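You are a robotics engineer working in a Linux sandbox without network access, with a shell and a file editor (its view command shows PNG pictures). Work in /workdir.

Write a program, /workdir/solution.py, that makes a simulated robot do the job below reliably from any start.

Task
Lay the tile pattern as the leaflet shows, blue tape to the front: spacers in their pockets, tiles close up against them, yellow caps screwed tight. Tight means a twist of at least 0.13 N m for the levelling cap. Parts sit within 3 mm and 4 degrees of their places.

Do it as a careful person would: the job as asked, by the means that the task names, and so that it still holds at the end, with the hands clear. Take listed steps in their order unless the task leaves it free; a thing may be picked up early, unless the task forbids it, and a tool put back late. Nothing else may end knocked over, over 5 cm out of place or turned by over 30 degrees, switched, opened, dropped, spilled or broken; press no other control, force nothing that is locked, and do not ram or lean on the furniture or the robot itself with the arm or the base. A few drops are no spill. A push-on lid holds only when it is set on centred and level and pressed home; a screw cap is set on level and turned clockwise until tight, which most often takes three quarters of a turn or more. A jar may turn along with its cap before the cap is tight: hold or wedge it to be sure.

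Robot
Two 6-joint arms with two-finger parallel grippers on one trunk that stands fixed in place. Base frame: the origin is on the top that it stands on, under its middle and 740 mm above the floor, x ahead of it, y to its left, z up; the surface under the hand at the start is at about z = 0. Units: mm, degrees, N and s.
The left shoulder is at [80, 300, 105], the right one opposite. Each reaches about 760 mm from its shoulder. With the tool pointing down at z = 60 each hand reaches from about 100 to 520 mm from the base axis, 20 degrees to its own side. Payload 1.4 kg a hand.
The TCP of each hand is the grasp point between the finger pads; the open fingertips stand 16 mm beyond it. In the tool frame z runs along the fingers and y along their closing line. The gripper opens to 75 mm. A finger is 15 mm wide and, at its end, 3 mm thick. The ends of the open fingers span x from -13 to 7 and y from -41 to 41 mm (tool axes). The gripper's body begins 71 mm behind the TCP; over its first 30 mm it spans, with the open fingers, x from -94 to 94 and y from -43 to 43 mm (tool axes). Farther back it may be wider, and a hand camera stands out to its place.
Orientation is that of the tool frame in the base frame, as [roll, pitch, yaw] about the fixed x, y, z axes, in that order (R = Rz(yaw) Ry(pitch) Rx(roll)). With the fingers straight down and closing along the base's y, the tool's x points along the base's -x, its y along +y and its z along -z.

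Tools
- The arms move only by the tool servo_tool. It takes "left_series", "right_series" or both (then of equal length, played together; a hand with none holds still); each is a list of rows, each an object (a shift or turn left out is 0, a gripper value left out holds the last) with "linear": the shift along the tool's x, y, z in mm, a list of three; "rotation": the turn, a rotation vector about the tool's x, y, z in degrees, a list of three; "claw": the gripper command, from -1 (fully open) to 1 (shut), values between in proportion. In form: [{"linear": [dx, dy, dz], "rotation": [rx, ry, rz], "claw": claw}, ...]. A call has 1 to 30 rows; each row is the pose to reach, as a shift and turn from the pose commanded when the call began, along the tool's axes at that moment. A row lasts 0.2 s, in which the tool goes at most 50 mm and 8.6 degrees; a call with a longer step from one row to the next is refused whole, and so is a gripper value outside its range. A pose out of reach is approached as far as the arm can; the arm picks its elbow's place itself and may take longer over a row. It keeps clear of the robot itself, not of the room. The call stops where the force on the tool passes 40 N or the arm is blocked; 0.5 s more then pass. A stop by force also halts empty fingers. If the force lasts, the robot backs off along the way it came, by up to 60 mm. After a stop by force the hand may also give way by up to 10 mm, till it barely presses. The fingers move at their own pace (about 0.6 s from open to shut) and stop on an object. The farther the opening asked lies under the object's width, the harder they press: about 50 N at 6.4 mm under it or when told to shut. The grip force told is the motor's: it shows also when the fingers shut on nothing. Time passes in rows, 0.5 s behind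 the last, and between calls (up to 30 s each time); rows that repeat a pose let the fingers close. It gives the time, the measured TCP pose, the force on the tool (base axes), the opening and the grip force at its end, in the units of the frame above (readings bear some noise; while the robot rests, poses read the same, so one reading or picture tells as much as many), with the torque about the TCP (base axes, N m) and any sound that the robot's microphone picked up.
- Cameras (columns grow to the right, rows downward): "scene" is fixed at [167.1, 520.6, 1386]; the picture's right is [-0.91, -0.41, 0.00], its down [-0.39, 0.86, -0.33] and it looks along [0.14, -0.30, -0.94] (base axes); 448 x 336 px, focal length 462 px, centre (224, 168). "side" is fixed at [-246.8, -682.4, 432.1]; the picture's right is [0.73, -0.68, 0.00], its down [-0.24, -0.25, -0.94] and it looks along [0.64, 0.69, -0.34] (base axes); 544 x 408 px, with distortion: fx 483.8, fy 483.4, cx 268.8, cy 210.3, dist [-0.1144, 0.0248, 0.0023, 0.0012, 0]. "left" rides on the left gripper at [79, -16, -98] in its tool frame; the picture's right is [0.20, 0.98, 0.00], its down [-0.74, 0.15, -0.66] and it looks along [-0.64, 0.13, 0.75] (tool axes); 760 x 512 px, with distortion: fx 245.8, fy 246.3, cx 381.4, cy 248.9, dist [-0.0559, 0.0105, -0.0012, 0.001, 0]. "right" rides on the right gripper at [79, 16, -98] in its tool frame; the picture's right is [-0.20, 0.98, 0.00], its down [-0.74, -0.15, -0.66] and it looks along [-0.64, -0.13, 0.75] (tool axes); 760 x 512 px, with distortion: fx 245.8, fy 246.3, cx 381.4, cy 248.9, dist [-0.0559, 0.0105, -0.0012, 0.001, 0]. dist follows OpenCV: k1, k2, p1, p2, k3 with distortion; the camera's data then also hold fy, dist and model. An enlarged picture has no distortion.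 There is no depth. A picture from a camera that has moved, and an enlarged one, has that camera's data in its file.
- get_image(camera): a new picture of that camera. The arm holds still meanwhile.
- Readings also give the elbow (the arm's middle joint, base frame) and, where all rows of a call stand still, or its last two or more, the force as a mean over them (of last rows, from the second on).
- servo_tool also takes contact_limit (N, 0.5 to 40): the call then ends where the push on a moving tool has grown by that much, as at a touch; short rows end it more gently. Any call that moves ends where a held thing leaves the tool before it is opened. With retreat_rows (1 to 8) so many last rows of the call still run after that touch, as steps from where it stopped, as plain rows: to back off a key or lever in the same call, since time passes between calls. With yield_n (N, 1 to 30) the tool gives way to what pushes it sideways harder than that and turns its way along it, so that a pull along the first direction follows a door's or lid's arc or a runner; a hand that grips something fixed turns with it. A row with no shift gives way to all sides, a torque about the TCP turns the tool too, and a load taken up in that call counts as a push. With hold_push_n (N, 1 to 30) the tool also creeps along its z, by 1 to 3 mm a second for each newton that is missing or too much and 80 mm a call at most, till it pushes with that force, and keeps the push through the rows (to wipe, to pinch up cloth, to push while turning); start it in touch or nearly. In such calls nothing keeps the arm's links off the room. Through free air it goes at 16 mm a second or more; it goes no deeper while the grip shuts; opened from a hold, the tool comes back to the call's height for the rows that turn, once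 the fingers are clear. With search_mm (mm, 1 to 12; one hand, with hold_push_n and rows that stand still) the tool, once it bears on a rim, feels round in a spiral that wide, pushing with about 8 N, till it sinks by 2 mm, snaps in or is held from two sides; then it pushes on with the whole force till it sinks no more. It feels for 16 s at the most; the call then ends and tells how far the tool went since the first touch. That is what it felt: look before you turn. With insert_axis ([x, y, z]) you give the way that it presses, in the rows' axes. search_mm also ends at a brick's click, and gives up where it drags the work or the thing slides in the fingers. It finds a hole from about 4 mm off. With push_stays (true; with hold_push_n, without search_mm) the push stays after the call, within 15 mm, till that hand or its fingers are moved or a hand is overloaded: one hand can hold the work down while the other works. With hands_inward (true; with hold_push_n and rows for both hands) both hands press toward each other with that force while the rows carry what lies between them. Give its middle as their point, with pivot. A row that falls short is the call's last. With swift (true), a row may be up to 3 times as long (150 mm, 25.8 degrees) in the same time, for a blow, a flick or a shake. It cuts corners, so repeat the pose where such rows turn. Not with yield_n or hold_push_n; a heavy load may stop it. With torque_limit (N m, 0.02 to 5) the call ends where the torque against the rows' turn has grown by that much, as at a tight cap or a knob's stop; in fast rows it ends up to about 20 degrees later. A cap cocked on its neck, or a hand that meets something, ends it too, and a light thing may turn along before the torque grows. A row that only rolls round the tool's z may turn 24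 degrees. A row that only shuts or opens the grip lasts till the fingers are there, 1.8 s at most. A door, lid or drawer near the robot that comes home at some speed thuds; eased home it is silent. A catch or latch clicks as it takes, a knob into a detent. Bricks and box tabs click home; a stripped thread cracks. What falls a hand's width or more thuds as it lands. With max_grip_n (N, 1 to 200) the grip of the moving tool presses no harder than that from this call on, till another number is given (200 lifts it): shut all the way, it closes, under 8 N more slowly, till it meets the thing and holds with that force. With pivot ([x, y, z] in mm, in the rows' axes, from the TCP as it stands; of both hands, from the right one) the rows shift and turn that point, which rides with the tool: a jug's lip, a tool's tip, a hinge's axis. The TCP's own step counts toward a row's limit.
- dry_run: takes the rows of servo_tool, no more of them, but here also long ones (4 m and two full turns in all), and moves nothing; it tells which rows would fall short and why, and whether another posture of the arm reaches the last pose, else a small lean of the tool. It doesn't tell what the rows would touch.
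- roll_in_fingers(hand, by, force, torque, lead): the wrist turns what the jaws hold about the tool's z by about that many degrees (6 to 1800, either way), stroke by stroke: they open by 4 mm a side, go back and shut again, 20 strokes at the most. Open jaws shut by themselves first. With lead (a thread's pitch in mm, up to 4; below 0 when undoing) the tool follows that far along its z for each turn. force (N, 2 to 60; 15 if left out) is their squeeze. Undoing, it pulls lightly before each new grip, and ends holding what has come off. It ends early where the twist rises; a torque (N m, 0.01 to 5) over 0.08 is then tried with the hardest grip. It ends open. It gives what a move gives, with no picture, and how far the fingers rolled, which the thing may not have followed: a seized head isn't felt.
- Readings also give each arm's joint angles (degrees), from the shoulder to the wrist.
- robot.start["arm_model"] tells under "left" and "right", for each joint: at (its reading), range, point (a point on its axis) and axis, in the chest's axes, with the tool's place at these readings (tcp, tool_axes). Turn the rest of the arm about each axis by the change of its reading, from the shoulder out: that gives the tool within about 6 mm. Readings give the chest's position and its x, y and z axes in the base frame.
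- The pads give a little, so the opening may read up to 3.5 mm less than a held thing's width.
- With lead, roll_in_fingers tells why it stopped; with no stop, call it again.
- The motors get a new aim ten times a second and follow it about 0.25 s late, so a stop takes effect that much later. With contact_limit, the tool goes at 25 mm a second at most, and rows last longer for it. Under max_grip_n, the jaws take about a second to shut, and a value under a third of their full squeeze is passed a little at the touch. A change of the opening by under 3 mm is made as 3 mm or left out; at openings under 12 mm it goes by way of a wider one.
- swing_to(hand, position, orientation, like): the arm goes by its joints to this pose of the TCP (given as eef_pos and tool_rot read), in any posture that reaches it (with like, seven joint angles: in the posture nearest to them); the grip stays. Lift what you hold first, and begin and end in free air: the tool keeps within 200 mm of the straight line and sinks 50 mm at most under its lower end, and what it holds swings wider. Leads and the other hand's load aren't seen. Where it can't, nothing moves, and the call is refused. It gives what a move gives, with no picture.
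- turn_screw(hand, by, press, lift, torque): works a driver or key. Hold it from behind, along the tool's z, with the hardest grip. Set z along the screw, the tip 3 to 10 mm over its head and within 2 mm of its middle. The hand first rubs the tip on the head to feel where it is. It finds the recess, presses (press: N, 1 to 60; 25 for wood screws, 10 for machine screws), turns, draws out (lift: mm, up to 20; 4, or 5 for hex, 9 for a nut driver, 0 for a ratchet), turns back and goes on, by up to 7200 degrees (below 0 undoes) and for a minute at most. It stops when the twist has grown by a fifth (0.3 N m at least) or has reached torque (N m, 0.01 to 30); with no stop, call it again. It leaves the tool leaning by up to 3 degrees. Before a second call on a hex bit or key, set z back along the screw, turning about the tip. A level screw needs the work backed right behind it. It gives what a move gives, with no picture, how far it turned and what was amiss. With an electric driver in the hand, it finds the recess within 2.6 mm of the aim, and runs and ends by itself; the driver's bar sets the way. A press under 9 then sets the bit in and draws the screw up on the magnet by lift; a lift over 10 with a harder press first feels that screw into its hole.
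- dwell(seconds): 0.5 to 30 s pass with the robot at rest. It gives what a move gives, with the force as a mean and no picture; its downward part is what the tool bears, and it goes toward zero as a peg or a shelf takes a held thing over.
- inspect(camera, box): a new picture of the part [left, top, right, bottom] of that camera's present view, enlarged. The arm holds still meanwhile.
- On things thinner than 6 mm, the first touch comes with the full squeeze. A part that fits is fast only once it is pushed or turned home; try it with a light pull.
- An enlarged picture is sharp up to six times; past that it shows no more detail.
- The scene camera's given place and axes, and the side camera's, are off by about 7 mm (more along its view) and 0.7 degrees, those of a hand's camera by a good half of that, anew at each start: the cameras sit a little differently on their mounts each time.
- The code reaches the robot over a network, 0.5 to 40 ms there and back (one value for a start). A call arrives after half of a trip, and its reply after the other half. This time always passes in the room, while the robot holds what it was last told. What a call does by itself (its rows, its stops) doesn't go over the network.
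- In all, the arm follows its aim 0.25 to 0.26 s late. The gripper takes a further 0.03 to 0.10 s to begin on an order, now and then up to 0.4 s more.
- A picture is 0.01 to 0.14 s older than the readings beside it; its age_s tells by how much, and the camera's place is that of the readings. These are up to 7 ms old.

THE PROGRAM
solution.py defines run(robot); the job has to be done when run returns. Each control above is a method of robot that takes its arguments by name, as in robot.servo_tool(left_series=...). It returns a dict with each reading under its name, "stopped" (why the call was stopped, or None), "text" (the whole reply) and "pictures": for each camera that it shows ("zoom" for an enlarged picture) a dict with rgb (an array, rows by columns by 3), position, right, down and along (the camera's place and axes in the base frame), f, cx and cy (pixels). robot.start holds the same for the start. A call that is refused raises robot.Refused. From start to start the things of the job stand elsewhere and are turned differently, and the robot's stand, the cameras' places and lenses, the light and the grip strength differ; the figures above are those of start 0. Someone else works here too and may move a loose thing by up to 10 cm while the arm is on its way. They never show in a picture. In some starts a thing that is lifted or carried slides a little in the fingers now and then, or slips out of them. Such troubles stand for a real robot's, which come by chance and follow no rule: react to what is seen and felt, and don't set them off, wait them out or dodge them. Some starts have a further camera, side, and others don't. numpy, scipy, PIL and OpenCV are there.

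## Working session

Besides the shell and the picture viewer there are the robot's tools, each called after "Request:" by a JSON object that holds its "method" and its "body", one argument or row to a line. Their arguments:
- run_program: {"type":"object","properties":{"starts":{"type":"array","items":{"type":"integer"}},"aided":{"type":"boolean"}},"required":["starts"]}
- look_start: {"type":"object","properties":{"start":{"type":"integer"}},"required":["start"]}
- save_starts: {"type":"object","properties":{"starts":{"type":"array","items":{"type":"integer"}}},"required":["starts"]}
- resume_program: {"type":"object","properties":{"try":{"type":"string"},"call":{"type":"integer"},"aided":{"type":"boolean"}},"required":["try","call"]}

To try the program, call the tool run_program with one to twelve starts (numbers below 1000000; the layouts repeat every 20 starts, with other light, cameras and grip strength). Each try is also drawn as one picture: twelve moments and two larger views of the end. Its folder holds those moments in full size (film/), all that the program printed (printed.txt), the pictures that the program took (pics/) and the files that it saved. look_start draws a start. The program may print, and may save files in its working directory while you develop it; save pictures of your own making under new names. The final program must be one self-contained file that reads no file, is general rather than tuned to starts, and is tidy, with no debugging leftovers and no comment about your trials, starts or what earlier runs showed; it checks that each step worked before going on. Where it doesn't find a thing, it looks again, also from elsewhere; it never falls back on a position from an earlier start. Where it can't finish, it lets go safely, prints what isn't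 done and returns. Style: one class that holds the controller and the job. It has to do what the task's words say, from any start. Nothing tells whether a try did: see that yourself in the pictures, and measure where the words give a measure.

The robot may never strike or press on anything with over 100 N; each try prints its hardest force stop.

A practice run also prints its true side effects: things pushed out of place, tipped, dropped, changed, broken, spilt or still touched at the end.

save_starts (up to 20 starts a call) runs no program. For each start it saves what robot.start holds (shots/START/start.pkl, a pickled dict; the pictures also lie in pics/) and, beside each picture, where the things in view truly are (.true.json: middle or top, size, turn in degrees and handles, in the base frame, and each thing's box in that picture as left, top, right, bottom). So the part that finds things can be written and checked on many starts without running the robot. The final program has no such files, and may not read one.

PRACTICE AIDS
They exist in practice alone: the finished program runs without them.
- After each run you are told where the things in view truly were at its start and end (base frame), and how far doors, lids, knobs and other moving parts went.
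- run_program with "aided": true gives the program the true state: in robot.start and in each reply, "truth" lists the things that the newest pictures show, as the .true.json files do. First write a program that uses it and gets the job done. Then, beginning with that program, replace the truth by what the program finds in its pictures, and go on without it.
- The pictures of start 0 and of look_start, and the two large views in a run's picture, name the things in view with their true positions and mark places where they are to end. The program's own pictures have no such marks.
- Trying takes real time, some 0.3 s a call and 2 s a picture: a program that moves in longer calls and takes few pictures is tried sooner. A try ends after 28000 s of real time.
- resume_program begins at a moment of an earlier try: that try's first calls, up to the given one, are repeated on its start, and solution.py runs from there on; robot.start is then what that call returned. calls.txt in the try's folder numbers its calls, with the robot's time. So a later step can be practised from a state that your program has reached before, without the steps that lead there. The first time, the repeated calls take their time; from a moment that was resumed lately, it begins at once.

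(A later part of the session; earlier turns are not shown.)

```bash
cd /workdir && cat src/c_vision.py
```

```text
# Fitting shapes to pictures

def camera_pose(picture):
    pose = np.eye(4)
    pose[:3, :3] = Rotation.from_matrix(np.c_[picture["right"], picture["down"], picture["along"]]).as_matrix()
    pose[:3, 3] = picture["position"]
    return pose


def make_view(picture, pose, solids=()):
    """A picture with the pose of its camera and the solids (in the camera's frame) that block part of it."""
    image = cv2.GaussianBlur(np.asarray(picture["rgb"], np.float32), (0, 0), 0.6)
    return Record(image=image, pose=pose, solids=list(solids), maps={}, size=np.array(image.shape[1::-1]),
                  focal=np.array([picture["f"], picture.get("fy", picture["f"])], float),
                  centre=np.array([picture["cx"], picture["cy"]], float), dist=picture.get("dist"))


def project(view, points):
    """Pixels of points that are given in the camera's frame."""
    depth = np.maximum(points[..., 2], 1e-3)
    x, y = points[..., 0] / depth, points[..., 1] / depth
    if view.dist is not None:
        k1, k2, p1, p2 = (float(k) for k in view.dist[:4])
        r2 = np.minimum(x * x + y * y, 6)
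        gain = 1 + k1 * r2 + k2 * r2 * r2
        x, y = x * gain + 2 * p1 * x * y + p2 * (r2 + 2 * x * x), y * gain + p1 * (r2 + 2 * y * y) + 2 * p2 * x * y
    return np.stack([x, y], -1) * view.focal.astype(points.dtype) + view.centre.astype(points.dtype)


def in_sight(view, points, blockers=()):
    """Which of these points the picture shows."""
    local = apply(inv(view.pose), points)
    pixels = project(view, local)
    seen = (local[:, 2] > 20) & (norm(local[:, :2], axis=1) < 2.3 * local[:, 2])
    seen &= (pixels > 3).all(1) & (pixels < view.size - 3).all(1)
    seen[seen] = ~hidden(np.zeros(3), local[seen], view.solids) & ~hidden(view.pose[:3, 3], points[seen], blockers)
    return seen


def outline(view, pieces, pose, spacing=4, blockers=()):
    """Visible points on the edges of a body made of (shape, pose in the body) pieces."""
    to_camera = inv(view.pose) @ pose
    eye = inv(to_camera)[:3, 3]
    edges, solids = [], []
    for body, place in pieces:
        own = np.r_[body.edges, flank_edges(body, apply(inv(place), eye))]
        edges.append(np.c_[apply(place, own[:, :3]), apply(place, own[:, 3:6]), own[:, 6:]])
        solids += posed(body.solids, place)
    edges = np.concatenate(edges)
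    starts, steps = edges[:, :3], edges[:, 3:6] - edges[:, :3]
    lengths = norm(project(view, apply(to_camera, starts + steps)) - project(view, apply(to_camera, starts)), axis=1)
    counts = np.clip(np.round(lengths / spacing), 1, 60).astype(int)
    index = np.repeat(np.arange(len(edges)), counts)
    along = (np.arange(len(index)) - np.repeat(np.cumsum(counts) - counts, counts) + 0.5) / counts[index]
    points = starts[index] + along[:, None] * steps[index]
    seen = in_sight(view, apply(pose, points), blockers)
    seen[seen] = ~hidden(eye, points[seen], solids)
    index = index[seen]
    weights = edges[index, 6] * np.minimum(lengths[index] / spacing, 1)
    return Record(points=points[seen], ways=steps[index] / norm(steps[index], axis=1)[:, None], weights=weights,
                  signs=edges[index, 7], index=index)


def edge_map(view, blur):
    """Strength and direction of the picture's edges, as vectors of twice their angle."""
    if not view.maps:
        smooth = cv2.GaussianBlur(view.image, (0, 0), 0.7)
        gx, gy = cv2.Sobel(smooth, -1, 1, 0) / 8, cv2.Sobel(smooth, -1, 0, 1) / 8
        xx, yy, xy = (gx * gx).sum(2), (gy * gy).sum(2), (gx * gy).sum(2)
        view.maps[0] = np.dstack([xx - yy, 2 * xy]) / (xx + yy + 40)[..., None]
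    if blur not in view.maps:
        view.maps[blur] = cv2.GaussianBlur(view.maps[0], (0, 0), blur)
    return view.maps[blur]


def agreement(view, marks, poses, blur):
    """How well an outline lies along the picture's edges at each of these poses."""
    field = edge_map(view, round(max(blur, 0.5), 1))
    points, ahead = marks.points.astype(np.float32), (marks.points + 0.5 * marks.ways).astype(np.float32)
    scores = []
    for first in range(0, len(poses), 2000):
        local = (inv(view.pose) @ poses[first:first + 2000]).astype(np.float32)
        turn, shift = local[:, :3, :3].transpose(0, 2, 1), local[:, None, :3, 3]
        pixels = project(view, points @ turn + shift)
        way = project(view, ahead @ turn + shift) - pixels
        dx, dy = way[..., 0], way[..., 1]
        found = cv2.remap(field, pixels - 0.5, None, cv2.INTER_LINEAR)
        match = ((dy * dy - dx * dx) * found[..., 0] - 2 * dx * dy * found[..., 1]) / (dx * dx + dy * dy + 1e-9)
        scores.append(match @ marks.weights / marks.weights.sum())
    return np.concatenate(scores)


def crossings(view, pixels, ways, reach, signs):
    """Offsets and strengths of the picture's edges on short lines across the outline."""
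    across = np.c_[ways[:, 1], -ways[:, 0]]
    step, ticks = np.maximum(reach / 16, 0.4), np.arange(-20, 21)
    spots = pixels[:, None, None] + (step[:, None] * ticks)[:, :, None, None] * across[:, None, None]
    spots = (spots + np.array([-1.3, 0, 1.3])[:, None] * ways[:, None, None] - 0.5).astype(np.float32)
    colours = cv2.remap(view.image, spots.reshape(len(pixels), -1, 2), None, cv2.INTER_LINEAR, borderMode=cv2.BORDER_REPLICATE)
    colours = colours.reshape(len(pixels), len(ticks), 3, 3).mean(2)
    slope = gaussian_filter1d(colours, 1.2, axis=1, order=1, mode="nearest") / np.minimum(step, 1)[:, None, None]
    steep = norm(slope, axis=2) * (signs[:, None] * slope.sum(2) >= 0)
    before, here, after = steep[:, :-2], steep[:, 1:-1], steep[:, 2:]
    peak = (here > before) & (here >= after)
    fraction = np.where(peak, 0.5 * (before - after) / np.minimum(before - 2 * here + after, -1e-6), 0)
    return (ticks[1:-1] + fraction) * step[:, None], np.where(peak, here * here / (here * here + 36), 0)


def refine(views, pieces, guess, spread, reaches, offset=np.zeros(6), blockers=(), spacing=4):
    """Moves a body from guess (known within spread) onto the edges that lie within each reach in turn."""
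    prior = np.diag(1 / np.square(np.array(spread, float)))
    for reach in reaches:
        pose, nudged = guess @ twist(offset), guess @ twist(offset + 0.01 * np.eye(6))
        columns = []
        for view in views:
            marks, to_camera = outline(view, pieces, pose, spacing, blockers), inv(view.pose)
            if len(marks.points) < 6:
                continue
            local = apply(to_camera @ pose, marks.points)
            pixels = project(view, local)
            ways = project(view, apply(to_camera @ pose, marks.points + 0.1 * marks.ways)) - pixels
            ways /= norm(ways, axis=1)[:, None] + 1e-12
            moves = np.stack([project(view, apply(to_camera @ other, marks.points)) - pixels for other in nudged], -1)
            slopes = (moves[:, 0] * ways[:, 1:] - moves[:, 1] * ways[:, :1]) / 0.01
            window = np.maximum(reach * view.focal[0] / local[:, 2], 2.0)
            columns.append((slopes, window, marks.weights, *crossings(view, pixels, ways, window, marks.signs)))
        if not columns:
            return None
        slopes, window, weights, places, strengths = (np.concatenate(column) for column in zip(*columns))
        change, rows = np.zeros(6), np.arange(len(slopes))
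        for shrink in (0.6, 0.45, 0.33, 0.25):
            width = np.maximum(window * shrink, 0.6)
            votes = strengths * np.exp(-0.5 * ((places - (slopes @ change)[:, None]) / width[:, None]) ** 2)
            best = votes.argmax(1)
            support = votes[rows, best] * weights
            trust = support / (2 * width) ** 2
            information = slopes.T @ (slopes * trust[:, None]) + prior
            change = np.linalg.solve(information, slopes.T @ (trust * places[rows, best]) - prior @ offset)
        offset = offset + change
    return Record(pose=guess @ twist(offset), offset=offset, quality=support.sum() / weights.sum(), seen=weights.sum(),
                  doubt=np.sqrt(np.diag(inv(information))))


def merit(fit, spread):
    return fit.quality * fit.seen ** 0.3 * np.exp(-0.02 * np.square(fit.offset / spread).sum())


def locate(views, pieces, guess, offsets, grain, spread, blockers=(), tries=4, finest=0.5):
    """The best fit that begins at one of these offsets from guess, which lie about grain apart."""
    view = views[0]
    scale = view.focal[0] / norm(guess[:3, 3] - view.pose[:3, 3])
    marks = outline(view, pieces, guess, max(6, 2 * scale), blockers)
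    if len(marks.points) < 10:
        return None
    poses = guess @ twist(offsets)
    reaches = np.geomspace(max(1.5 * grain, finest), finest, 4)
    tried, best = [], None
    for i in [norm(offsets, axis=1).argmin(), *np.argsort(-agreement(view, marks, poses, 0.5 * grain * scale))[:400]]:
        points = apply(poses[i], marks.points)
        if all(norm(points - other, axis=1).max() > 2.5 * grain for other in tried):
            tried.append(points)
            fit = refine(views, pieces, guess, spread, reaches, offsets[i], blockers)
            if fit:
                fit.merit = merit(fit, spread)
                best = fit if best is None or fit.merit > best.merit else best
            if len(tried) > tries:
                break
    return best


def alone(kind):
    return [(SHAPES[kind], np.eye(4))]


def colours_at(view, points):
    pixels = project(view, apply(inv(view.pose), points)).astype(np.float32) - 0.5
    return cv2.remap(view.image, pixels.reshape(-1, pixels.shape[-2], 2), None, cv2.INTER_LINEAR).reshape(points.shape)


def board_by_its_tape(view, level):
    """Fits the board to each blue strip that lies at about this height."""
    xs, ys = np.arange(50, 750, 2.0), np.arange(-500, 500, 2.0)
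    plan = colours_at(view, grid(xs, ys, [level]).reshape(len(xs), len(ys), 3))
    blueness = (plan[..., 2] - plan[..., 0]) / (plan.sum(2) + 60)
    count, labels, stats, _ = cv2.connectedComponentsWithStats((blueness > 0.12).astype(np.uint8))
    strips = sorted(range(1, count), key=lambda i: abs(np.log(4 * stats[i, cv2.CC_STAT_AREA] / 1200)))
    best = None
    for strip in strips[:4]:
        rows, columns = np.nonzero(labels == strip)
        points = np.c_[xs[rows], ys[columns]]
        middle = points.mean(0)
        along = bearing(np.linalg.svd(points - middle, full_matrices=False)[2][0])
        for yaw in (along, along + 180):
            guess = frame(*middle, level, yaw) @ frame(y=107)
            offsets = grid(span(30, 5), span(15, 5), [0], [0], [0], span(9, 1.5))
            fit = locate([view], alone("board"), guess, offsets, 5, [30, 30, 5, 0.5, 0.5, 10], tries=2, finest=3)
            if fit and (best is None or fit.merit > best.merit):
                best = fit
    return best



def polish(views, pieces, fit, guess, spread, blockers=()):
    """Tries the neighbouring fits too, since edges that run close together are easily taken for one another."""
    for change in np.r_[np.eye(6)[:5], -np.eye(6)[:5]] * np.minimum(1.5, 1.5 * np.array(spread)):
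        other = refine(views, pieces, guess, spread, (0.9, 0.6, 0.4), fit.offset + change, blockers, 8)
        if other and merit(other, spread) > merit(fit, spread):
            fit = other
    return refine(views, pieces, guess, spread, (0.5, 0.4), fit.offset, blockers)


def standing_out(view, poses, gap):
    """How much tiles at these poses differ from their ground, on the side where they differ least."""
    rims = []
    for grow in (-gap, gap):
        long_sides, short_sides = grid([-1, 1], np.linspace(-38, 38, 6)), grid([-1, 1], np.linspace(-14, 14, 6))
        rims.append(np.c_[np.r_[long_sides[:, ::-1] * [1, 25 + grow], short_sides * [50 + grow, 1]], np.full(24, 8)])
    points = np.concatenate(rims) @ poses[:, :3, :3].transpose(0, 2, 1) + poses[:, None, :3, 3]
    seen = in_sight(view, points.reshape(-1, 3)).reshape(-1, 2, 4, 6).all(1)
    inner, outer = colours_at(view, points).reshape(-1, 2, 4, 6, 3).swapaxes(0, 1)
    contrast = np.where(seen, norm(inner - outer, axis=3) / (norm(inner + outer, axis=3) + 60), np.inf)
    return np.where(seen.sum(2) > 2, np.sort(contrast)[..., 1], 0).min(1)


def glaze_hues(view, pose):
    """How much redder than green a tile looks at its greenest and at its reddest."""
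    face = apply(pose, grid(span(42, 7), span(18, 6), [9]))
    face = face[in_sight(view, face)]
    colours = colours_at(view, face) if len(face) > 20 else np.zeros((1, 3))
    return np.percentile((colours[:, 0] - colours[:, 1]) / (colours.sum(1) + 30), [15, 85])


def peaks(points, scores, apart, count):
    """The indices of the best points that lie apart from each other."""
    chosen, scores = [], scores.copy()
    while len(chosen) < count and len(scores) and scores.max() > 0:
        chosen.append(scores.argmax())
        scores[norm(points - points[chosen[-1]], axis=1) < apart] = 0
    return chosen


def likely_places(view, level):
    """Kinds and rough poses of what may be parts that stand at about this height."""
    xs = span(270, 3)
    points = grid(xs, xs, [level + 12]) + [*view.pose[:2, 3], 0]
    seen = in_sight(view, points) & (norm(points - view.pose[:3, 3], axis=1) < 340)
    if seen.sum() < 100:
        return []
    plan = colours_at(view, points.reshape(len(xs), len(xs), 3))
    red, green, blue = plan.transpose(2, 0, 1)
    yellow = cv2.blur(((green - 2.2 * blue > 0.08 * red) & (green > 0.55 * red)).astype(np.float32), (11, 11)) - 0.3
    pale = cv2.blur(blue - 0.5 * red, (6, 6))
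    around = np.sort([np.roll(pale, step, (0, 1)) for step in circle(10, 0, 8)[:, :2].round().astype(int)], axis=0)[-3]
    white = (pale - around) / (cv2.blur(green, (15, 15)) + 20) - 0.06
    places = [("cap", frame(*points[i, :2], level)) for i in peaks(points, yellow.ravel() * seen, 30, 8)]
    places += [("spacer", frame(*points[i, :2], level)) for i in peaks(points, white.ravel() * seen, 25, 10)]

    face = np.array(loop(rectangle(49.5, 24.5, 8)))
    steps, shares = face[:, 3:6] - face[:, :3], (np.arange(8)[:, None, None] + 0.5) / 8
    marks = Record(points=(face[:, :3] + shares * steps).reshape(-1, 3), weights=np.ones(32),
                   ways=np.tile(steps / norm(steps, axis=1)[:, None], (8, 1)))
    middles = points[seen & (np.indices(red.shape) % 2 == 0).all(0).ravel()] - [0, 0, 12 - RACK_HEIGHT]
    poses = twist(np.c_[np.repeat(middles, 24, 0), np.tile(grid([0], [0], np.arange(0, 180, 7.5)), (len(middles), 1))])
    scores = agreement(view, marks, poses, 3.5)
    best = np.argsort(-scores)[:3000]
    scores = scores[best] * np.minimum(standing_out(view, poses[best], 8) / 0.08, 1)
    return places + [("tile", pose) for pose in poses[best[peaks(poses[best, :2, 3], scores - 0.05, 25, 10)]]]


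def parts_in(view, level):
    """What a picture shows of parts, the clearest first; the doubtful ones are marked."""
    found = []
    for kind, guess in likely_places(view, level):
        turns = {"tile": span(6, 3), "spacer": span(44, 8), "cap": [0]}[kind]
        offsets = grid(span(12, 2), span(12, 2), span(8, 8), [0], [0], turns)
        fit = locate([view], alone(kind), guess, offsets, 2, [12, 12, 8, 1.5, 1.5, 0.01 if kind == "cap" else 45], tries=2, finest=1)
        if fit and fit.quality > 0.45 and fit.seen > 15:
            sure = fit.quality > 0.5 and in_sight(view, apply(fit.pose, SHAPES[kind].cloud)).mean() > 0.8
            sure = sure and (kind != "tile" or standing_out(view, fit.pose[None], 4)[0] > 0.035)
            found.append(Record(kind=kind, pose=fit.pose, sure=sure, clarity=fit.quality * fit.seen ** 0.3,
                                hues=glaze_hues(view, fit.pose), slot=None, in_hand=None))
    return sorted(found, key=lambda part: (not part.sure, -part.clarity))


def sort_of(part):
    if part.kind != "tile":
        return part.kind
    return "green" if part.hues[0] < -0.035 else "red" if part.hues[1] > 0.06 else "cream"


def same_spot(first, second):
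    return first.kind == second.kind and norm(first.pose[:2, 3] - second.pose[:2, 3]) < (46 if first.kind == "tile" else 20)
```

```bash
cd /workdir && cat src/d_kin.py src/e_motion.py
```

```text
# Kinematics. An arm's model holds its joints' offsets, gains and sag, and the offsets of its foot and its hand.

def make_arm(start, hand):
    given, chest = start["arm_model"][hand], np.array(start["chest position"], float)
    axes = np.array(given["axis"], float)[JOINTS]
    tool = np.eye(4)
    tool[:3, :3] = Rotation.from_matrix(np.array(given["tool_axes"]).T).as_matrix()
    tool[:3, 3] = given["tcp"] + chest
    arm = Record(name=hand, axes=axes / norm(axes, axis=1)[:, None], points=np.array(given["point"])[JOINTS] + chest,
                 zero=np.array(given["at"])[JOINTS], limits=np.array(given["range"])[JOINTS], tool=tool,
                 model=np.zeros(len(MODEL_SPREAD)), sightings=[], held=None, sag=np.zeros(6), drive=np.zeros(6),
                 play=np.zeros(6), command=tool_reading(start, hand))
    arm.foot = arm.points[0]
    arm.motors = arm.goal = motor_angles(arm, start)
    arm.camera = inv(arm.command) @ camera_pose(start["pictures"][hand])
    arm.lens = make_view(start["pictures"][hand], np.eye(4))
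    return arm


def tool_reading(reply, hand):
    pose = np.eye(4)
    pose[:3, :3] = Rotation.from_euler("xyz", reply[hand + "_tool_rot"], degrees=True).as_matrix()
    pose[:3, 3] = reply[hand + "_eef_pos"]
    return pose


def motor_angles(arm, reply):
    """The joint angles, made finer by the reading of the tool's pose."""
    angles = np.array(reply[arm.name + "_joint angles"], float)[JOINTS]
    finer = solve(arm, tool_reading(reply, arm.name)[None], angles, chain)[0][0]
    return np.clip(finer, angles - 0.05, angles + 0.05)


def chain(arm, angles):
    """Tool poses as the motors tell them for rows of joint angles, and their Jacobians."""
    count = len(angles)
    turns = Rotation.from_rotvec(((angles - arm.zero)[..., None] * arm.axes).reshape(-1, 3), degrees=True)
    steps = np.tile(np.eye(4), (count, 6, 1, 1))
    steps[..., :3, :3] = turns.as_matrix().reshape(count, 6, 3, 3)
    steps[..., :3, 3] = arm.points - np.einsum("njab,jb->nja", steps[..., :3, :3], arm.points)
    for joint in range(1, 6):
        steps[:, joint] = steps[:, joint - 1] @ steps[:, joint]
    poses = steps[:, 5] @ arm.tool
    axes = np.einsum("njab,jb->nja", steps[..., :3, :3], arm.axes)
    points = np.einsum("njab,jb->nja", steps[..., :3, :3], arm.points) + steps[..., :3, 3]
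    speeds = np.radians(np.cross(axes, poses[:, None, :3, 3] - points))
    return poses, np.concatenate([speeds, axes], 2).transpose(0, 2, 1)


def true_chain(arm, angles, model=None):
    """The same for the hand as it truly stands."""
    model = arm.model if model is None else model
    bent = angles + model[:6] + model[6:12] * np.radians(angles - MID_POSTURE)
    bent[:, 1:4] += model[12:15] * chain(arm, angles)[1][:, 2, 1:4] / 5
    poses, jacobians = chain(arm, bent)
    foot = frame(*arm.foot)
    return foot @ twist(model[15:21]) @ inv(foot) @ poses @ twist(model[21:27]), jacobians


def solve(arm, targets, near=None, forward=true_chain):
    """Joint angles for these tool poses, and how many degrees they keep from the joints' limits."""
    if near is None:
        toward = bearing(targets[:, :3, 3] - 44 * targets[:, :3, 0] - 150 * targets[:, :3, 2] - arm.foot)
        heading = bearing(targets[:, :3, 1]) - 90
        near = np.tile(MID_POSTURE, (len(targets), 1)).astype(float)
        near[:, 0] = toward * arm.axes[0, 2]
        near[:, 5] = wrap(heading - toward) * np.sign(arm.axes[5, 2])
    angles = np.array(np.broadcast_to(near, (len(targets), 6)))
    for _ in range(12):
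        poses, jacobians = forward(arm, angles)
        turn = Rotation.from_matrix(targets[:, :3, :3] @ poses[:, :3, :3].transpose(0, 2, 1)).as_rotvec(degrees=True)
        error = np.c_[targets[:, :3, 3] - poses[:, :3, 3], turn]
        if np.abs(error).max() < 0.01:
            break
        back = jacobians.transpose(0, 2, 1)
        step = np.linalg.solve(back @ jacobians + 1e-3 * np.eye(6), back @ error[..., None])[..., 0]
        angles += step * np.minimum(1, 25 / (np.abs(step).max(1, keepdims=True) + 1e-9))
    room = np.minimum(angles - arm.limits[:, 0], arm.limits[:, 1] - angles).min(1)
    return angles, np.where(np.abs(error).max(1) < 0.2, room, -90)


def solve_leaning(arm, targets, near=None):
    """As solve, but where a pose is too far or too high for the wrist, the tool leans out about its tips."""
    targets = targets.copy()
    for _ in range(10):
        angles, room = solve(arm, targets, near)
        excess = angles[:, 3] - (arm.limits[3, 1] - 1.5)
        if excess.max() < 0.3:
            break
        toward = np.radians(angles[:, 0] * arm.axes[0, 2])
        axes = np.c_[np.sin(toward), -np.cos(toward), 0 * toward] * np.clip(0.55 * excess, 0, 15)[:, None]
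        tips = targets[:, :3, 3] + FINGERTIP * targets[:, :3, 2]
        targets[:, :3, :3] = Rotation.from_rotvec(axes, degrees=True).as_matrix() @ targets[:, :3, :3]
        targets[:, :3, 3] = tips - FINGERTIP * targets[:, :3, 2]
        near = angles
    return angles, room


def clearance(arm, angles):
    """How far the gripper and its camera keep from the arm's own shoulder."""
    tools = chain(arm, angles)[0]
    cameras = (tools @ arm.camera)[:, :3, 3]
    for_camera = norm(cameras[:, :2] - arm.foot[:2], axis=1) - np.clip(163 - 0.6 * cameras[:, 2], 40, 95)
    for_gripper = norm(tools[:, :2, 3] - arm.foot[:2], axis=1) - np.minimum(142, 92 + 0.75 * np.abs(angles[:, 5]))
    return np.minimum(for_camera, for_gripper)


def strain(arm, hands):
    """How near these poses are to the arm's limits: 0 well within them, infinite beyond."""
    angles, room = solve(arm, hands)
    spare = clearance(arm, angles)
    return np.where((room > 1.5) & (spare > 0), 2 * np.maximum(8 - room, 0) + np.maximum(15 - spare, 0), np.inf)


def calibrate(arms, board):
    """Fits the arms' models and the level board's pose to the board as the hands saw it; gives that pose."""
    arms = [arm for arm in arms if arm.sightings]
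    count = len(MODEL_SPREAD)

    def misfits(values):
        back, parts = inv(frame(*values[:4])), []
        for arm, model in zip(arms, values[4:].reshape(-1, count)):
            hands = true_chain(arm, np.array([s.angles for s in arm.sightings]), model)[0]
            errors = untwist(back @ hands @ arm.camera @ np.array([s.board for s in arm.sightings]))
            errors = errors / np.array([s.doubt for s in arm.sightings])
            parts.append(errors / (1 + np.square(errors).sum(1, keepdims=True) / 30) ** 0.25)
        anchor = (values[:4] - begin[:4]) / [30, 30, 30, 5]
        return np.r_[np.concatenate(parts).ravel(), (values[4:].reshape(-1, count) / MODEL_SPREAD).ravel(), anchor]

    begin = np.r_[board[:3, 3], yaw_of(board), np.concatenate([arm.model for arm in arms])]
    values = least_squares(misfits, begin, x_scale="jac", max_nfev=25).x
    for arm, model in zip(arms, values[4:].reshape(-1, count)):
        arm.model = model
    return frame(*values[:4])



def leaflet_steps():
    """The leaflet's steps as lists of slots. A slot's part is set down at its place from the height of rise, and ends at home."""
    def slot(kind, sort, home, rise, outward=0):
        return Record(kind=kind, sort=sort, home=home, place=frame(y=outward) @ home, rise=rise, part=None)

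    steps = [[slot("spacer", "spacer", frame(u, v, -POCKET_DEPTH), 7) for u, v in POCKETS]]
    for row, colours in PATTERN.items():
        v = ROW_AT[row]
        steps.append([slot("tile", colour, frame(u, v), 13 if v else 39, 5 * np.sign(v)) for u, colour in zip(COLUMN_AT, colours)])
    return steps + [[slot("cap", "cap", frame(u, v, HEIGHT["tile"]), 30) for u, v in POCKETS]]


class TileSetter:
    """Drives the two arms and does the job. A step that fails its check raises RuntimeError and is tried again."""

    def __init__(self, robot):
        self.robot = robot
        self.reply = robot.start
        self.arms = {hand: make_arm(robot.start, hand) for hand in HANDS}
        self.active = None
        self.level = 2 * BOARD_THICKNESS
        self.board = None
        self.parts = []
        self.hints = []
        self.steps = leaflet_steps()

    # Moving

    def hand(self, arm):
        """Where the hand truly is."""
        return true_chain(arm, (arm.motors - arm.play)[None])[0][0]

    def opening(self, arm):
        return self.reply[arm.name + "_gripper_width"]

    def take_reading(self, arm, reply):
        self.reply = reply
        arm.motors = motor_angles(arm, reply)

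    def resume(self, arm):
        """After a stop, the servo holds the pose that it has reached."""
        arm.command, arm.goal = tool_reading(self.reply, arm.name), arm.motors - arm.play

    def send(self, arm, commands, opening=None, **options):
        """Has the servo follow these commanded poses."""
        poses, last, pace = [], arm.command, 3 if options.get("swift") else 1
        for command in commands:
            step = untwist(inv(last) @ command)
            poses += list(between(last, command, int(max(norm(step[:3]) / 46, norm(step[3:]) / 8) / pace) + 1))
            last = command
        for first in range(0, len(poses), 30):
            batch = np.array(poses[first:first + 30])
            rows = [{"linear": step[:3].tolist(), "rotation": step[3:].tolist()} for step in untwist(inv(arm.command) @ batch)]
            if opening is not None:
                rows[0]["claw"] = float(np.clip(1 - 2 * opening / FULL_OPENING, -1, 1))
            self.take_reading(arm, self.robot.servo_tool(**{arm.name + "_series": rows}, **options))
            arm.command = batch[-1]
            short = "out of reach" in self.reply["text"] and norm(untwist(inv(arm.command) @ tool_reading(self.reply, arm.name))) > 6
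            if self.reply["stopped"] or short:
                self.resume(arm)
                raise RuntimeError(self.reply["stopped"] or "the arm fell short")

    def follow(self, arm, path, **options):
        """Takes the joints through these angles, commanding ahead of them by their sag, friction and backlash."""
        commands = []
        for angles in path:
            moves = np.abs(angles - arm.goal) > 0.03
            arm.drive = np.where(moves, np.sign(angles - arm.goal), arm.drive)
            arm.goal = np.where(moves, angles, arm.goal)
            commands.append(arm.goal + arm.sag + arm.drive * (FRICTION + BACKLASH))
        arm.play = arm.drive * BACKLASH
        self.send(arm, chain(arm, np.clip(commands, arm.limits[:, 0] + 0.1, arm.limits[:, 1] - 0.1))[0], **options)

    def trim(self, arm, gain=1.0):
        """Learns from where the joints came to rest in free air."""
        arm.sag = np.clip(arm.sag + gain * (arm.goal + arm.play - arm.motors), -3, 3)

    def joints_for(self, arm, poses, near=None):
        angles, room = solve_leaning(arm, np.array(poses), near)
        if room.min() < -1:
            raise RuntimeError("a pose is out of reach")
        return angles

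    def move(self, arm, *targets, step=10, **options):
        """Straight moves from pose to pose."""
        poses = [true_chain(arm, arm.goal[None])[0][0]]
        for target in targets:
            change = untwist(inv(poses[-1]) @ target)
            poses += list(between(poses[-1], target, int(max(norm(change[:3]) / step, norm(change[3:]) / 6)) + 1))
        self.follow(arm, self.joints_for(arm, poses[1:], arm.goal), **options)

    def miss(self, arm, target):
        """The fingertips' shift and turn from where they would be at the target."""
        return untwist(frame(z=-FINGERTIP) @ inv(target) @ self.hand(arm) @ frame(z=FINGERTIP))

    def aim(self, arm, target, within, **options):
        """Comes down on the target till the fingertips are that near; the joints take the same way each time."""
        if strain(arm, target[None])[0] == np.inf and solve(arm, target[None], arm.goal)[1][0] < 0.3:
            raise RuntimeError("a pose is out of reach")
        height = max(self.hand(arm)[2, 3] - target[2, 3], 6)
        for _ in range(4):
            path = self.joints_for(arm, [frame(z=z) @ target for z in np.r_[np.arange(height, 7, -12), 6, 6, 6, 3, 0]], arm.goal)
            path[:-3] += SWERVE
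            self.follow(arm, path, **options)
            miss = self.miss(arm, target)
            if norm(miss[:3]) < within and norm(miss[3:]) < 0.7 * within:
                return
            if norm(miss[:3]) > 12:
                raise RuntimeError("the hand is held up")
            self.trim(arm, 0.5)
            height = 6

    def travel(self, arm, target, **options):
        """Up, across above everything, and down to the target."""
        if self.active not in (None, arm):
            self.park(self.active)
        self.active = arm
        here = self.hand(arm)
        hanging = max(FINGERTIP, norm(arm.held.in_hand[:3, 3])) + 8 if arm.held else FINGERTIP
        level = self.level + HEIGHT["spacer"] + 14 + hanging
        tops = np.array([frame(z=max(level - pose[2, 3], 0)) @ pose for pose in (here, target)])
        rise = self.joints_for(arm, between(here, tops[0], int((tops[0, 2, 3] - here[2, 3]) / 14) + 1), arm.motors)
        fall = self.joints_for(arm, [tops[1], *between(tops[1], target, int((tops[1, 2, 3] - target[2, 3]) / 14) + 1)])
        change = fall[0] - rise[-1]
        count = int(max(norm(tops[1, :3, 3] - tops[0, :3, 3]) / 34, np.abs(change).max() / 7)) + 2
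        share = np.linspace(0, 1, count + 1)[1:-1]
        share -= 0.07 * np.sin(2 * np.pi * share)
        swing = rise[-1] + share[:, None] * change
        poses = true_chain(arm, swing)[0]
        outward = poses[:, :2, 3] - arm.foot[:2]
        radii = norm(outward, axis=1)
        bulge = (1 - np.cos(np.radians(change[0] / 2))) * 4 * share * (1 - share) * radii
        poses[:, :2, 3] += np.maximum(-bulge, 10 - clearance(arm, swing))[:, None] * outward / radii[:, None]
        poses[:, 2, 3] = tops[0, 2, 3] + share * (tops[1, 2, 3] - tops[0, 2, 3])
        across, room = solve_leaning(arm, poses, swing)
        self.follow(arm, np.r_[rise, np.where(room[:, None] > -1, across, swing), fall], **options)
        self.trim(arm, 0.4)

    def park(self, arm):
        """Takes the arm out of the other one's way."""
        self.active = arm
        self.travel(arm, frame(*arm.foot[:2], 150, 25 * SIDE[arm.name]) @ frame(x=250) @ DOWN)
        self.active = None

    def set_fingers(self, arm, opening, **options):
        self.send(arm, [arm.command], opening, **options)
```

```bash
cd /workdir && cat src/f_look.py src/g_plan.py
```

```text
    # Looking

    def look(self, arm, points=None):
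        """A picture from the hand: the whole of it, or the part that shows these points, enlarged."""
        camera = self.hand(arm) @ arm.camera
        if points is None:
            picture = self.robot.get_image(camera=arm.name)["pictures"][arm.name]
        else:
            pixels, size = project(arm.lens, apply(inv(camera), points)), arm.lens.size
            extent = size * np.clip((np.ptp(pixels, axis=0) / size).max(), 1 / 5, 0.9)
            corner = np.clip((pixels.min(0) + pixels.max(0) - extent) / 2, 0, size - extent)
            box = np.r_[corner, corner + extent].round().tolist()
            picture = self.robot.inspect(camera=arm.name, box=box)["pictures"]["zoom"]
        return make_view(picture, camera, posed(gripper_solids(self.opening(arm)), inv(arm.camera)))

    def look_closely(self, arm, kind, *poses, margin=8):
        cloud = SHAPES[kind].cloud
        box = grid(*zip(cloud.min(0) - [margin, margin, 0], cloud.max(0) + [margin, margin, 0]))
        return self.look(arm, np.concatenate([apply(pose, box) for pose in poses]))

    def outlook(self, arm, spot, turn=0):
        """A pose from which the camera sees this spot clear of the fingers, or None."""
        point, choices = np.r_[spot, self.level], grid(span(100, 20), np.arange(0, 26, 5))
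        toward = bearing(point - arm.foot)
        poses = twist(np.outer(toward + choices[:, 0], np.eye(6)[5])) @ twist(np.outer(-choices[:, 1], np.eye(6)[4])) @ DOWN
        poses[:, :3, 3] = point - poses[:, :3, :3] @ (arm.camera[:3, 3] + 230 * np.array([-0.33, 0, 0.944]))
        cost = strain(arm, poses) + choices[:, 1] + 0.12 * np.abs(choices[:, 0] - turn)
        cost[poses[:, 2, 3] < self.level + 70] = np.inf
        return poses[cost.argmin()] if cost.min() < np.inf else None

    # Calibrating

    def find_board(self):
        """Finds the board in the scene camera's picture, or else with the hands' cameras."""
        def views():
            picture = self.robot.get_image(camera="scene")["pictures"]["scene"]
            yield make_view(picture, camera_pose(picture))
            for spot, arm in itertools.product(grid([300, 400], [0, 120, -120]), self.arms.values()):
                pose = self.outlook(arm, spot)
                if pose is not None:
                    self.travel(arm, pose)
                    yield self.look(arm)

        for view in views():
            fit = board_by_its_tape(view, self.level)
            if fit and fit.quality > 0.35:
                self.board = levelled(fit.pose)
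                return
        raise RuntimeError("the board is not to be seen")

    def find_fingers(self, arm):
        """Learns how the camera sits on the hand from a picture of the open fingers."""
        hand = self.hand(arm)
        view = self.look(arm, apply(hand, grid([-12, 16], [-52, 52], [0, 24])))
        view.solids = []
        offsets = grid(span(12, 1.2), span(11, 1.2), span(14, 1.2), [0], [0], [0])
        fingers = [(finger_shape(self.opening(arm)), np.eye(4))]
        fit = locate([view], fingers, hand, offsets, 1.2, [8, 8, 8, 0.03, 0.03, 0.03], finest=0.4)
        if not fit or fit.quality < 0.42:
            return False
        arm.camera = inv(twist(fit.offset)) @ arm.camera
        return True

    def calibrate_arm(self, arm):
        """Looks at the board from various postures and fits the arm's model to what it saw."""
        fingers_found = False
        for number, (turn, lean, roll, height, back) in enumerate(POSTURES):
            toward = bearing(self.board[:3, 3] - arm.foot)
            above = frame(*self.board[:3, 3] + [0, 0, height], toward)
            poses = np.array([above @ frame(x=-nearer, yaw=-turn * SIDE[arm.name]) @ twist([-back, 0, 0, roll, -lean - more, 0]) @ DOWN
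                              for more in (0, 8, 16) for nearer in range(0, 220, 10)])
            usable = strain(arm, poses) < np.inf
            if not usable.any():
                continue
            self.travel(arm, poses[usable.argmax()], opening=FULL_OPENING)
            fingers_found = fingers_found or number > 1 and self.find_fingers(arm)
            view = self.look(arm)
            if len(arm.sightings) < 3:
                offsets = grid(span(60, 7), span(60, 7), span(12, 12), span(4, 4), span(4, 4), span(9, 3))
                fit = locate([view], alone("board"), self.board, offsets, 7, [40, 40, 20, 5, 5, 6], tries=6, finest=1.5)
            else:
                offsets = grid(span(18, 4), span(18, 4), span(8, 8), span(2, 2), span(2, 2), span(3, 1.5))
                fit = locate([view], alone("board"), self.board, offsets, 4, [15, 15, 10, 2, 2, 3], finest=1.5)
            if fit and fit.quality > 0.4:
                doubt = np.hypot(fit.doubt, [0.4, 0.4, 0.4, 0.08, 0.08, 0.08])
                arm.sightings.append(Record(angles=arm.motors - arm.play, board=inv(view.pose) @ fit.pose, doubt=doubt))
                self.board = calibrate(self.arms.values(), self.board)
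                self.level = self.board[2, 3]

    # Finding the parts

    def survey(self, arm, spot, turn=0):
        """Notes the parts that can be seen about this spot."""
        pose = self.outlook(arm, spot, turn)
        if pose is None:
            return
        self.travel(arm, pose, opening=FULL_OPENING)
        noted = []
        for found in parts_in(self.look(arm), self.level - BOARD_THICKNESS):
            known = next((part for part in self.parts if same_spot(part, found)), None)
            if known is None and not found.sure:
                self.hints.append(found)
            elif known is None:
                self.parts.append(found)
                noted.append(found)
            elif found.sure and not known.slot and not any(known is part for part in noted):
                known.hues = np.array([min(known.hues[0], found.hues[0]), max(known.hues[1], found.hues[1])])
                if found.clarity > 0.9 * known.clarity:
                    known.pose, known.clarity = found.pose, found.clarity
                noted.append(known)

    def missing(self):
        sorts = [sort_of(part) for part in self.parts]
        return [sort for sort, count in STOCK.items() if sorts.count(sort) < count]

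    def forget(self, part):
        """The part is not where it was; the search for it begins there."""
        self.parts = [other for other in self.parts if other is not part]
        part.clarity = 100
        self.hints.append(part)

    def take_stock(self):
        """Looks till all parts are known: where there are hints of a missing one, then everywhere, from several sides."""
        spots = None
        for turn, _ in itertools.product((0, 70, -70), range(16)):
            missing = self.missing()
            if not missing:
                self.hints = []
                return
            kinds = {sort if sort in GRIP else "tile" for sort in missing}
            if spots is None or turn != spots.turn:
                pale = [part for part in self.parts if sort_of(part) == "cream" and not part.slot and "tile" in kinds]
                first = sorted(self.hints, key=lambda hint: -hint.clarity)
                first = [hint for hint in first if hint.kind in kinds and not any(same_spot(hint, part) for part in self.parts)]
                first = [hint.pose[:2, 3] for hint in first[:5] + pale * (len(pale) > STOCK["cream"] or turn != 0)]
                others = grid([230, 400], span(450, 150))
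                spots = Record(turn=turn, left=first + sorted(others, key=lambda spot: norm(spot - first[0]) if first else 0))
            if spots.left:
                spot = spots.left.pop(0)
                self.survey(self.arms["left" if spot[1] > 0 else "right"], spot, turn)

    # Seeing things close by

    def on_board(self, part):
        return part.in_hand is None and (np.abs(inv(self.board) @ part.pose[:, 3])[:2] < [168, 115]).all()

    def blockers(self, *ignored):
        """The solids of all parts but these."""
        others = [part for part in self.parts if not any(part is one for one in ignored)]
        return [planes for part in others for planes in posed(SHAPES[part.kind].solids, part.pose)]

    def sight_board(self, views, ignored=None):
        """Finds the board anew, with what lies on it, as seen from where the hand is now."""
        riders = [part for part in self.parts if self.on_board(part)]
        shown = [part for part in riders if part is not ignored]
        pieces = alone("board") + [(SHAPES[part.kind], inv(self.board) @ part.pose) for part in shown]
        for reach, grain in ((6, 2), (110, 6)):
            offsets = grid(span(reach, grain), span(reach, grain), span(3, 3), [0], [0], span(reach / 5, grain / 2))
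            fit = locate(views, pieces, self.board, offsets, grain, [reach, reach, 4, 1, 1, reach / 4], self.blockers(*shown), tries=2, finest=0.7)
            if fit and fit.quality > 0.42:
                for part in riders:
                    part.pose = fit.pose @ inv(self.board) @ part.pose
                self.board = fit.pose
                return
        raise RuntimeError("the board is not where it was")

    def sight_part(self, views, part, reach, tilt=1.0):
        """Finds a part that lies within reach of where it is thought to be."""
        kind, grain = part.kind, max(1.5, reach / 7)
        turn = {"tile": 0.7 * reach, "spacer": 1.5 * reach, "cap": 0.01}[kind]
        tilts = span(2 * tilt, 5)
        offsets = grid(span(reach, grain), span(reach, grain), span(reach / 2, 2 * grain), tilts, tilts, span(turn, 2 * grain))
        spread, blockers = np.array([reach, reach, 4, tilt, tilt, turn]), self.blockers(part)
        fit = locate(views, alone(kind), part.pose, offsets, grain, spread, blockers, tries=3)
        if not fit or fit.quality < 0.45:
            return False
        part.pose = polish(views, alone(kind), fit, part.pose, spread, blockers).pose
        return True

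    def sight_held(self, arm, views):
        """Finds how the held part sits in the fingers."""
        part, hand = arm.held, self.hand(arm)
        pinch = frame(z=GRIP[part.kind].tips + 4, yaw=bearing(inv(part.in_hand)[:3, 1]) - 90)
        spin = {"tile": 1, "spacer": 10, "cap": 0.01}[part.kind]
        pieces, guess, spread = [(SHAPES[part.kind], inv(pinch))], hand @ part.in_hand @ pinch, np.array([5, 2, 5, 1.5, 8, spin])
        offsets = grid(span(9, 1.5), span(3, 1.5), span(9, 1.5), [0], span(15, 3.75), span(spin, 5))
        blockers = self.blockers(part) + posed(SHAPES["board"].solids, self.board)
        fit = locate(views, pieces, guess, offsets, 1.5, spread, blockers, tries=3)
        if not fit or fit.quality < 0.3:
            raise RuntimeError(f"the {part.kind} is not seen in the fingers")
        part.pose = polish(views, pieces, fit, guess, spread, blockers).pose @ inv(pinch)
        part.in_hand = inv(hand) @ part.pose

    # Planning

    def efforts(self, arm, part, pose, rise, opening, *ignored):
        """What each grip on a part at this pose costs the arm, by heading and lean; infinite where it can't be had."""
        grips = grips_on(part.kind)
        hands = pose @ grips.reshape(-1, 4, 4)
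        if norm(pose[:2, 3] - arm.foot[:2]) > 640:
            return np.full(grips.shape[:2], np.inf)
        cost = np.maximum(strain(arm, hands), strain(arm, frame(z=rise + 6) @ hands))
        others = [other for other in self.parts if not any(other is one for one in (part, *ignored))]
        rails = SHAPES["board"].cloud[SHAPES["board"].cloud[:, 2] > 5]
        points = np.concatenate([apply(self.board, rails)] + [apply(other.pose, SHAPES[other.kind].cloud) for other in others])
        points = points[norm(points[:, :2] - pose[:2, 3], axis=1) < 140]
        cost += np.where(in_the_way(hands, opening, points, 1), np.inf, 10.0 * in_the_way(hands, opening, points, 7))
        return cost.reshape(grips.shape[:2]) + 0.5 * LEANS

    def route(self, part, start, place, rise):
        """The cheapest way for one arm to carry a part from a pose to a place on the board."""
        grip, best = GRIP[part.kind], Record(cost=np.inf)
        for arm in self.arms.values():
            taking = self.efforts(arm, part, start, 0, grip.wide) + 2 * (arm is not self.active)
            if taking.min() == np.inf:
                continue
            setting = self.efforts(arm, part, self.board @ place, rise, grip.loose, *self.spacers_under(part, place))
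            costs = np.array([taking + np.roll(setting, -turn * len(setting) // grip.alike, 0) for turn in range(grip.alike)])
            turn, heading, lean = np.unravel_index(costs.argmin(), costs.shape)
            if costs.min() < best.cost:
                best = Record(cost=costs.min(), arm=arm, grip=grips_on(part.kind)[heading, lean], rise=rise,
                              place=place @ frame(yaw=turn * 360 / grip.alike))
        return best

    def spacers_under(self, part, place):
        middle = (self.board @ place)[:2, 3]
        return [other for other in self.parts if part.kind == "cap" and other.kind == "spacer" and norm(other.pose[:2, 3] - middle) < 5]

    def resting_places(self, part):
        """Free places on the board, or for a cap on a tile, where a part may wait; those between the arms come first."""
        others = [other for other in self.parts if other is not part and self.on_board(other)]
        if part.kind == "cap":
            places = [levelled(inv(self.board) @ other.pose, HEIGHT["tile"]) for other in others if other.kind == "tile" and other.slot]
            others = [other for other in others if other.kind != "tile"]
        elif part.kind == "spacer":
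            places = [frame(u, v) for u, v in grid(span(110, 55), span(80, 80)) if abs(u) != 55 or v]
        else:
            places = [frame(u, v, 0, yaw) for u, v, yaw in grid(span(90, 45), [-80, 80], span(20, 20))]
            places += [frame(u, v, 0, yaw) for u, v, yaw in grid([-108, 108], [-55, 0, 55], [60, 90, 120])]
        points = np.concatenate([np.full((1, 3), 1000.0)] + [apply(inv(self.board) @ other.pose, SHAPES[other.kind].cloud) for other in others])
        size = SHAPES[part.kind].cloud.max(0)[:2]
        places = [place for place in places if (np.abs(apply(inv(place), points))[:, :2] > size + 6).any(1).all()
                  and (np.abs(apply(place, rectangle(*size, 0)))[:, :2] < [152, 125]).all()]
        return sorted(places, key=lambda place: max(norm((self.board @ place)[:2, 3] - arm.foot[:2]) for arm in self.arms.values()))

    def relay(self, part, slot):
        """The first half of the cheapest way to a slot by a resting place."""
        best, total, count = None, np.inf, 0
        for place in self.resting_places(part):
            first = self.route(part, part.pose, place, 13)
            cost = first.cost + (self.route(part, self.board @ place, slot.place, slot.rise).cost if first.cost < np.inf else 0)
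            if cost < total:
                best, total = first, cost
            count += cost < np.inf
            if count == 8:
                break
        return best

    def next_move(self, step):
        """Shares the loose parts out among the open slots; gives a part, its slot in this step and the way to go."""
        slots = [slot for slots in self.steps for slot in slots if slot.part is None and slot.kind == step[0].kind]
        parts = [part for part in self.parts if part.kind == step[0].kind and not part.slot]
        routes = [[self.route(part, part.pose, slot.place, slot.rise) if sort_of(part) == slot.sort else None for part in parts]
                  for slot in slots]
        costs = np.array([[min(route.cost, 100) if route else 1e4 for route in row] for row in routes]).reshape(len(slots), len(parts))
        costs -= 200 * np.outer([any(slot is one for one in step) for slot in slots], [self.on_board(part) for part in parts])
        moves = [(slots[i], parts[j], routes[i][j]) for i, j in zip(*linear_sum_assignment(costs))
                 if routes[i][j] and any(slots[i] is slot for slot in step)]
        for slot, part, route in sorted(moves, key=lambda move: (move[2].cost < np.inf, not self.on_board(move[1]),
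                                                                 move[0].place[0, 3] == 0, move[2].cost)):
            if route.cost < np.inf:
                return part, slot, route
            route = self.relay(part, slot)
            if route:
                return part, None, route
        raise RuntimeError(f"no {step[0].kind} can be brought to its place")
```

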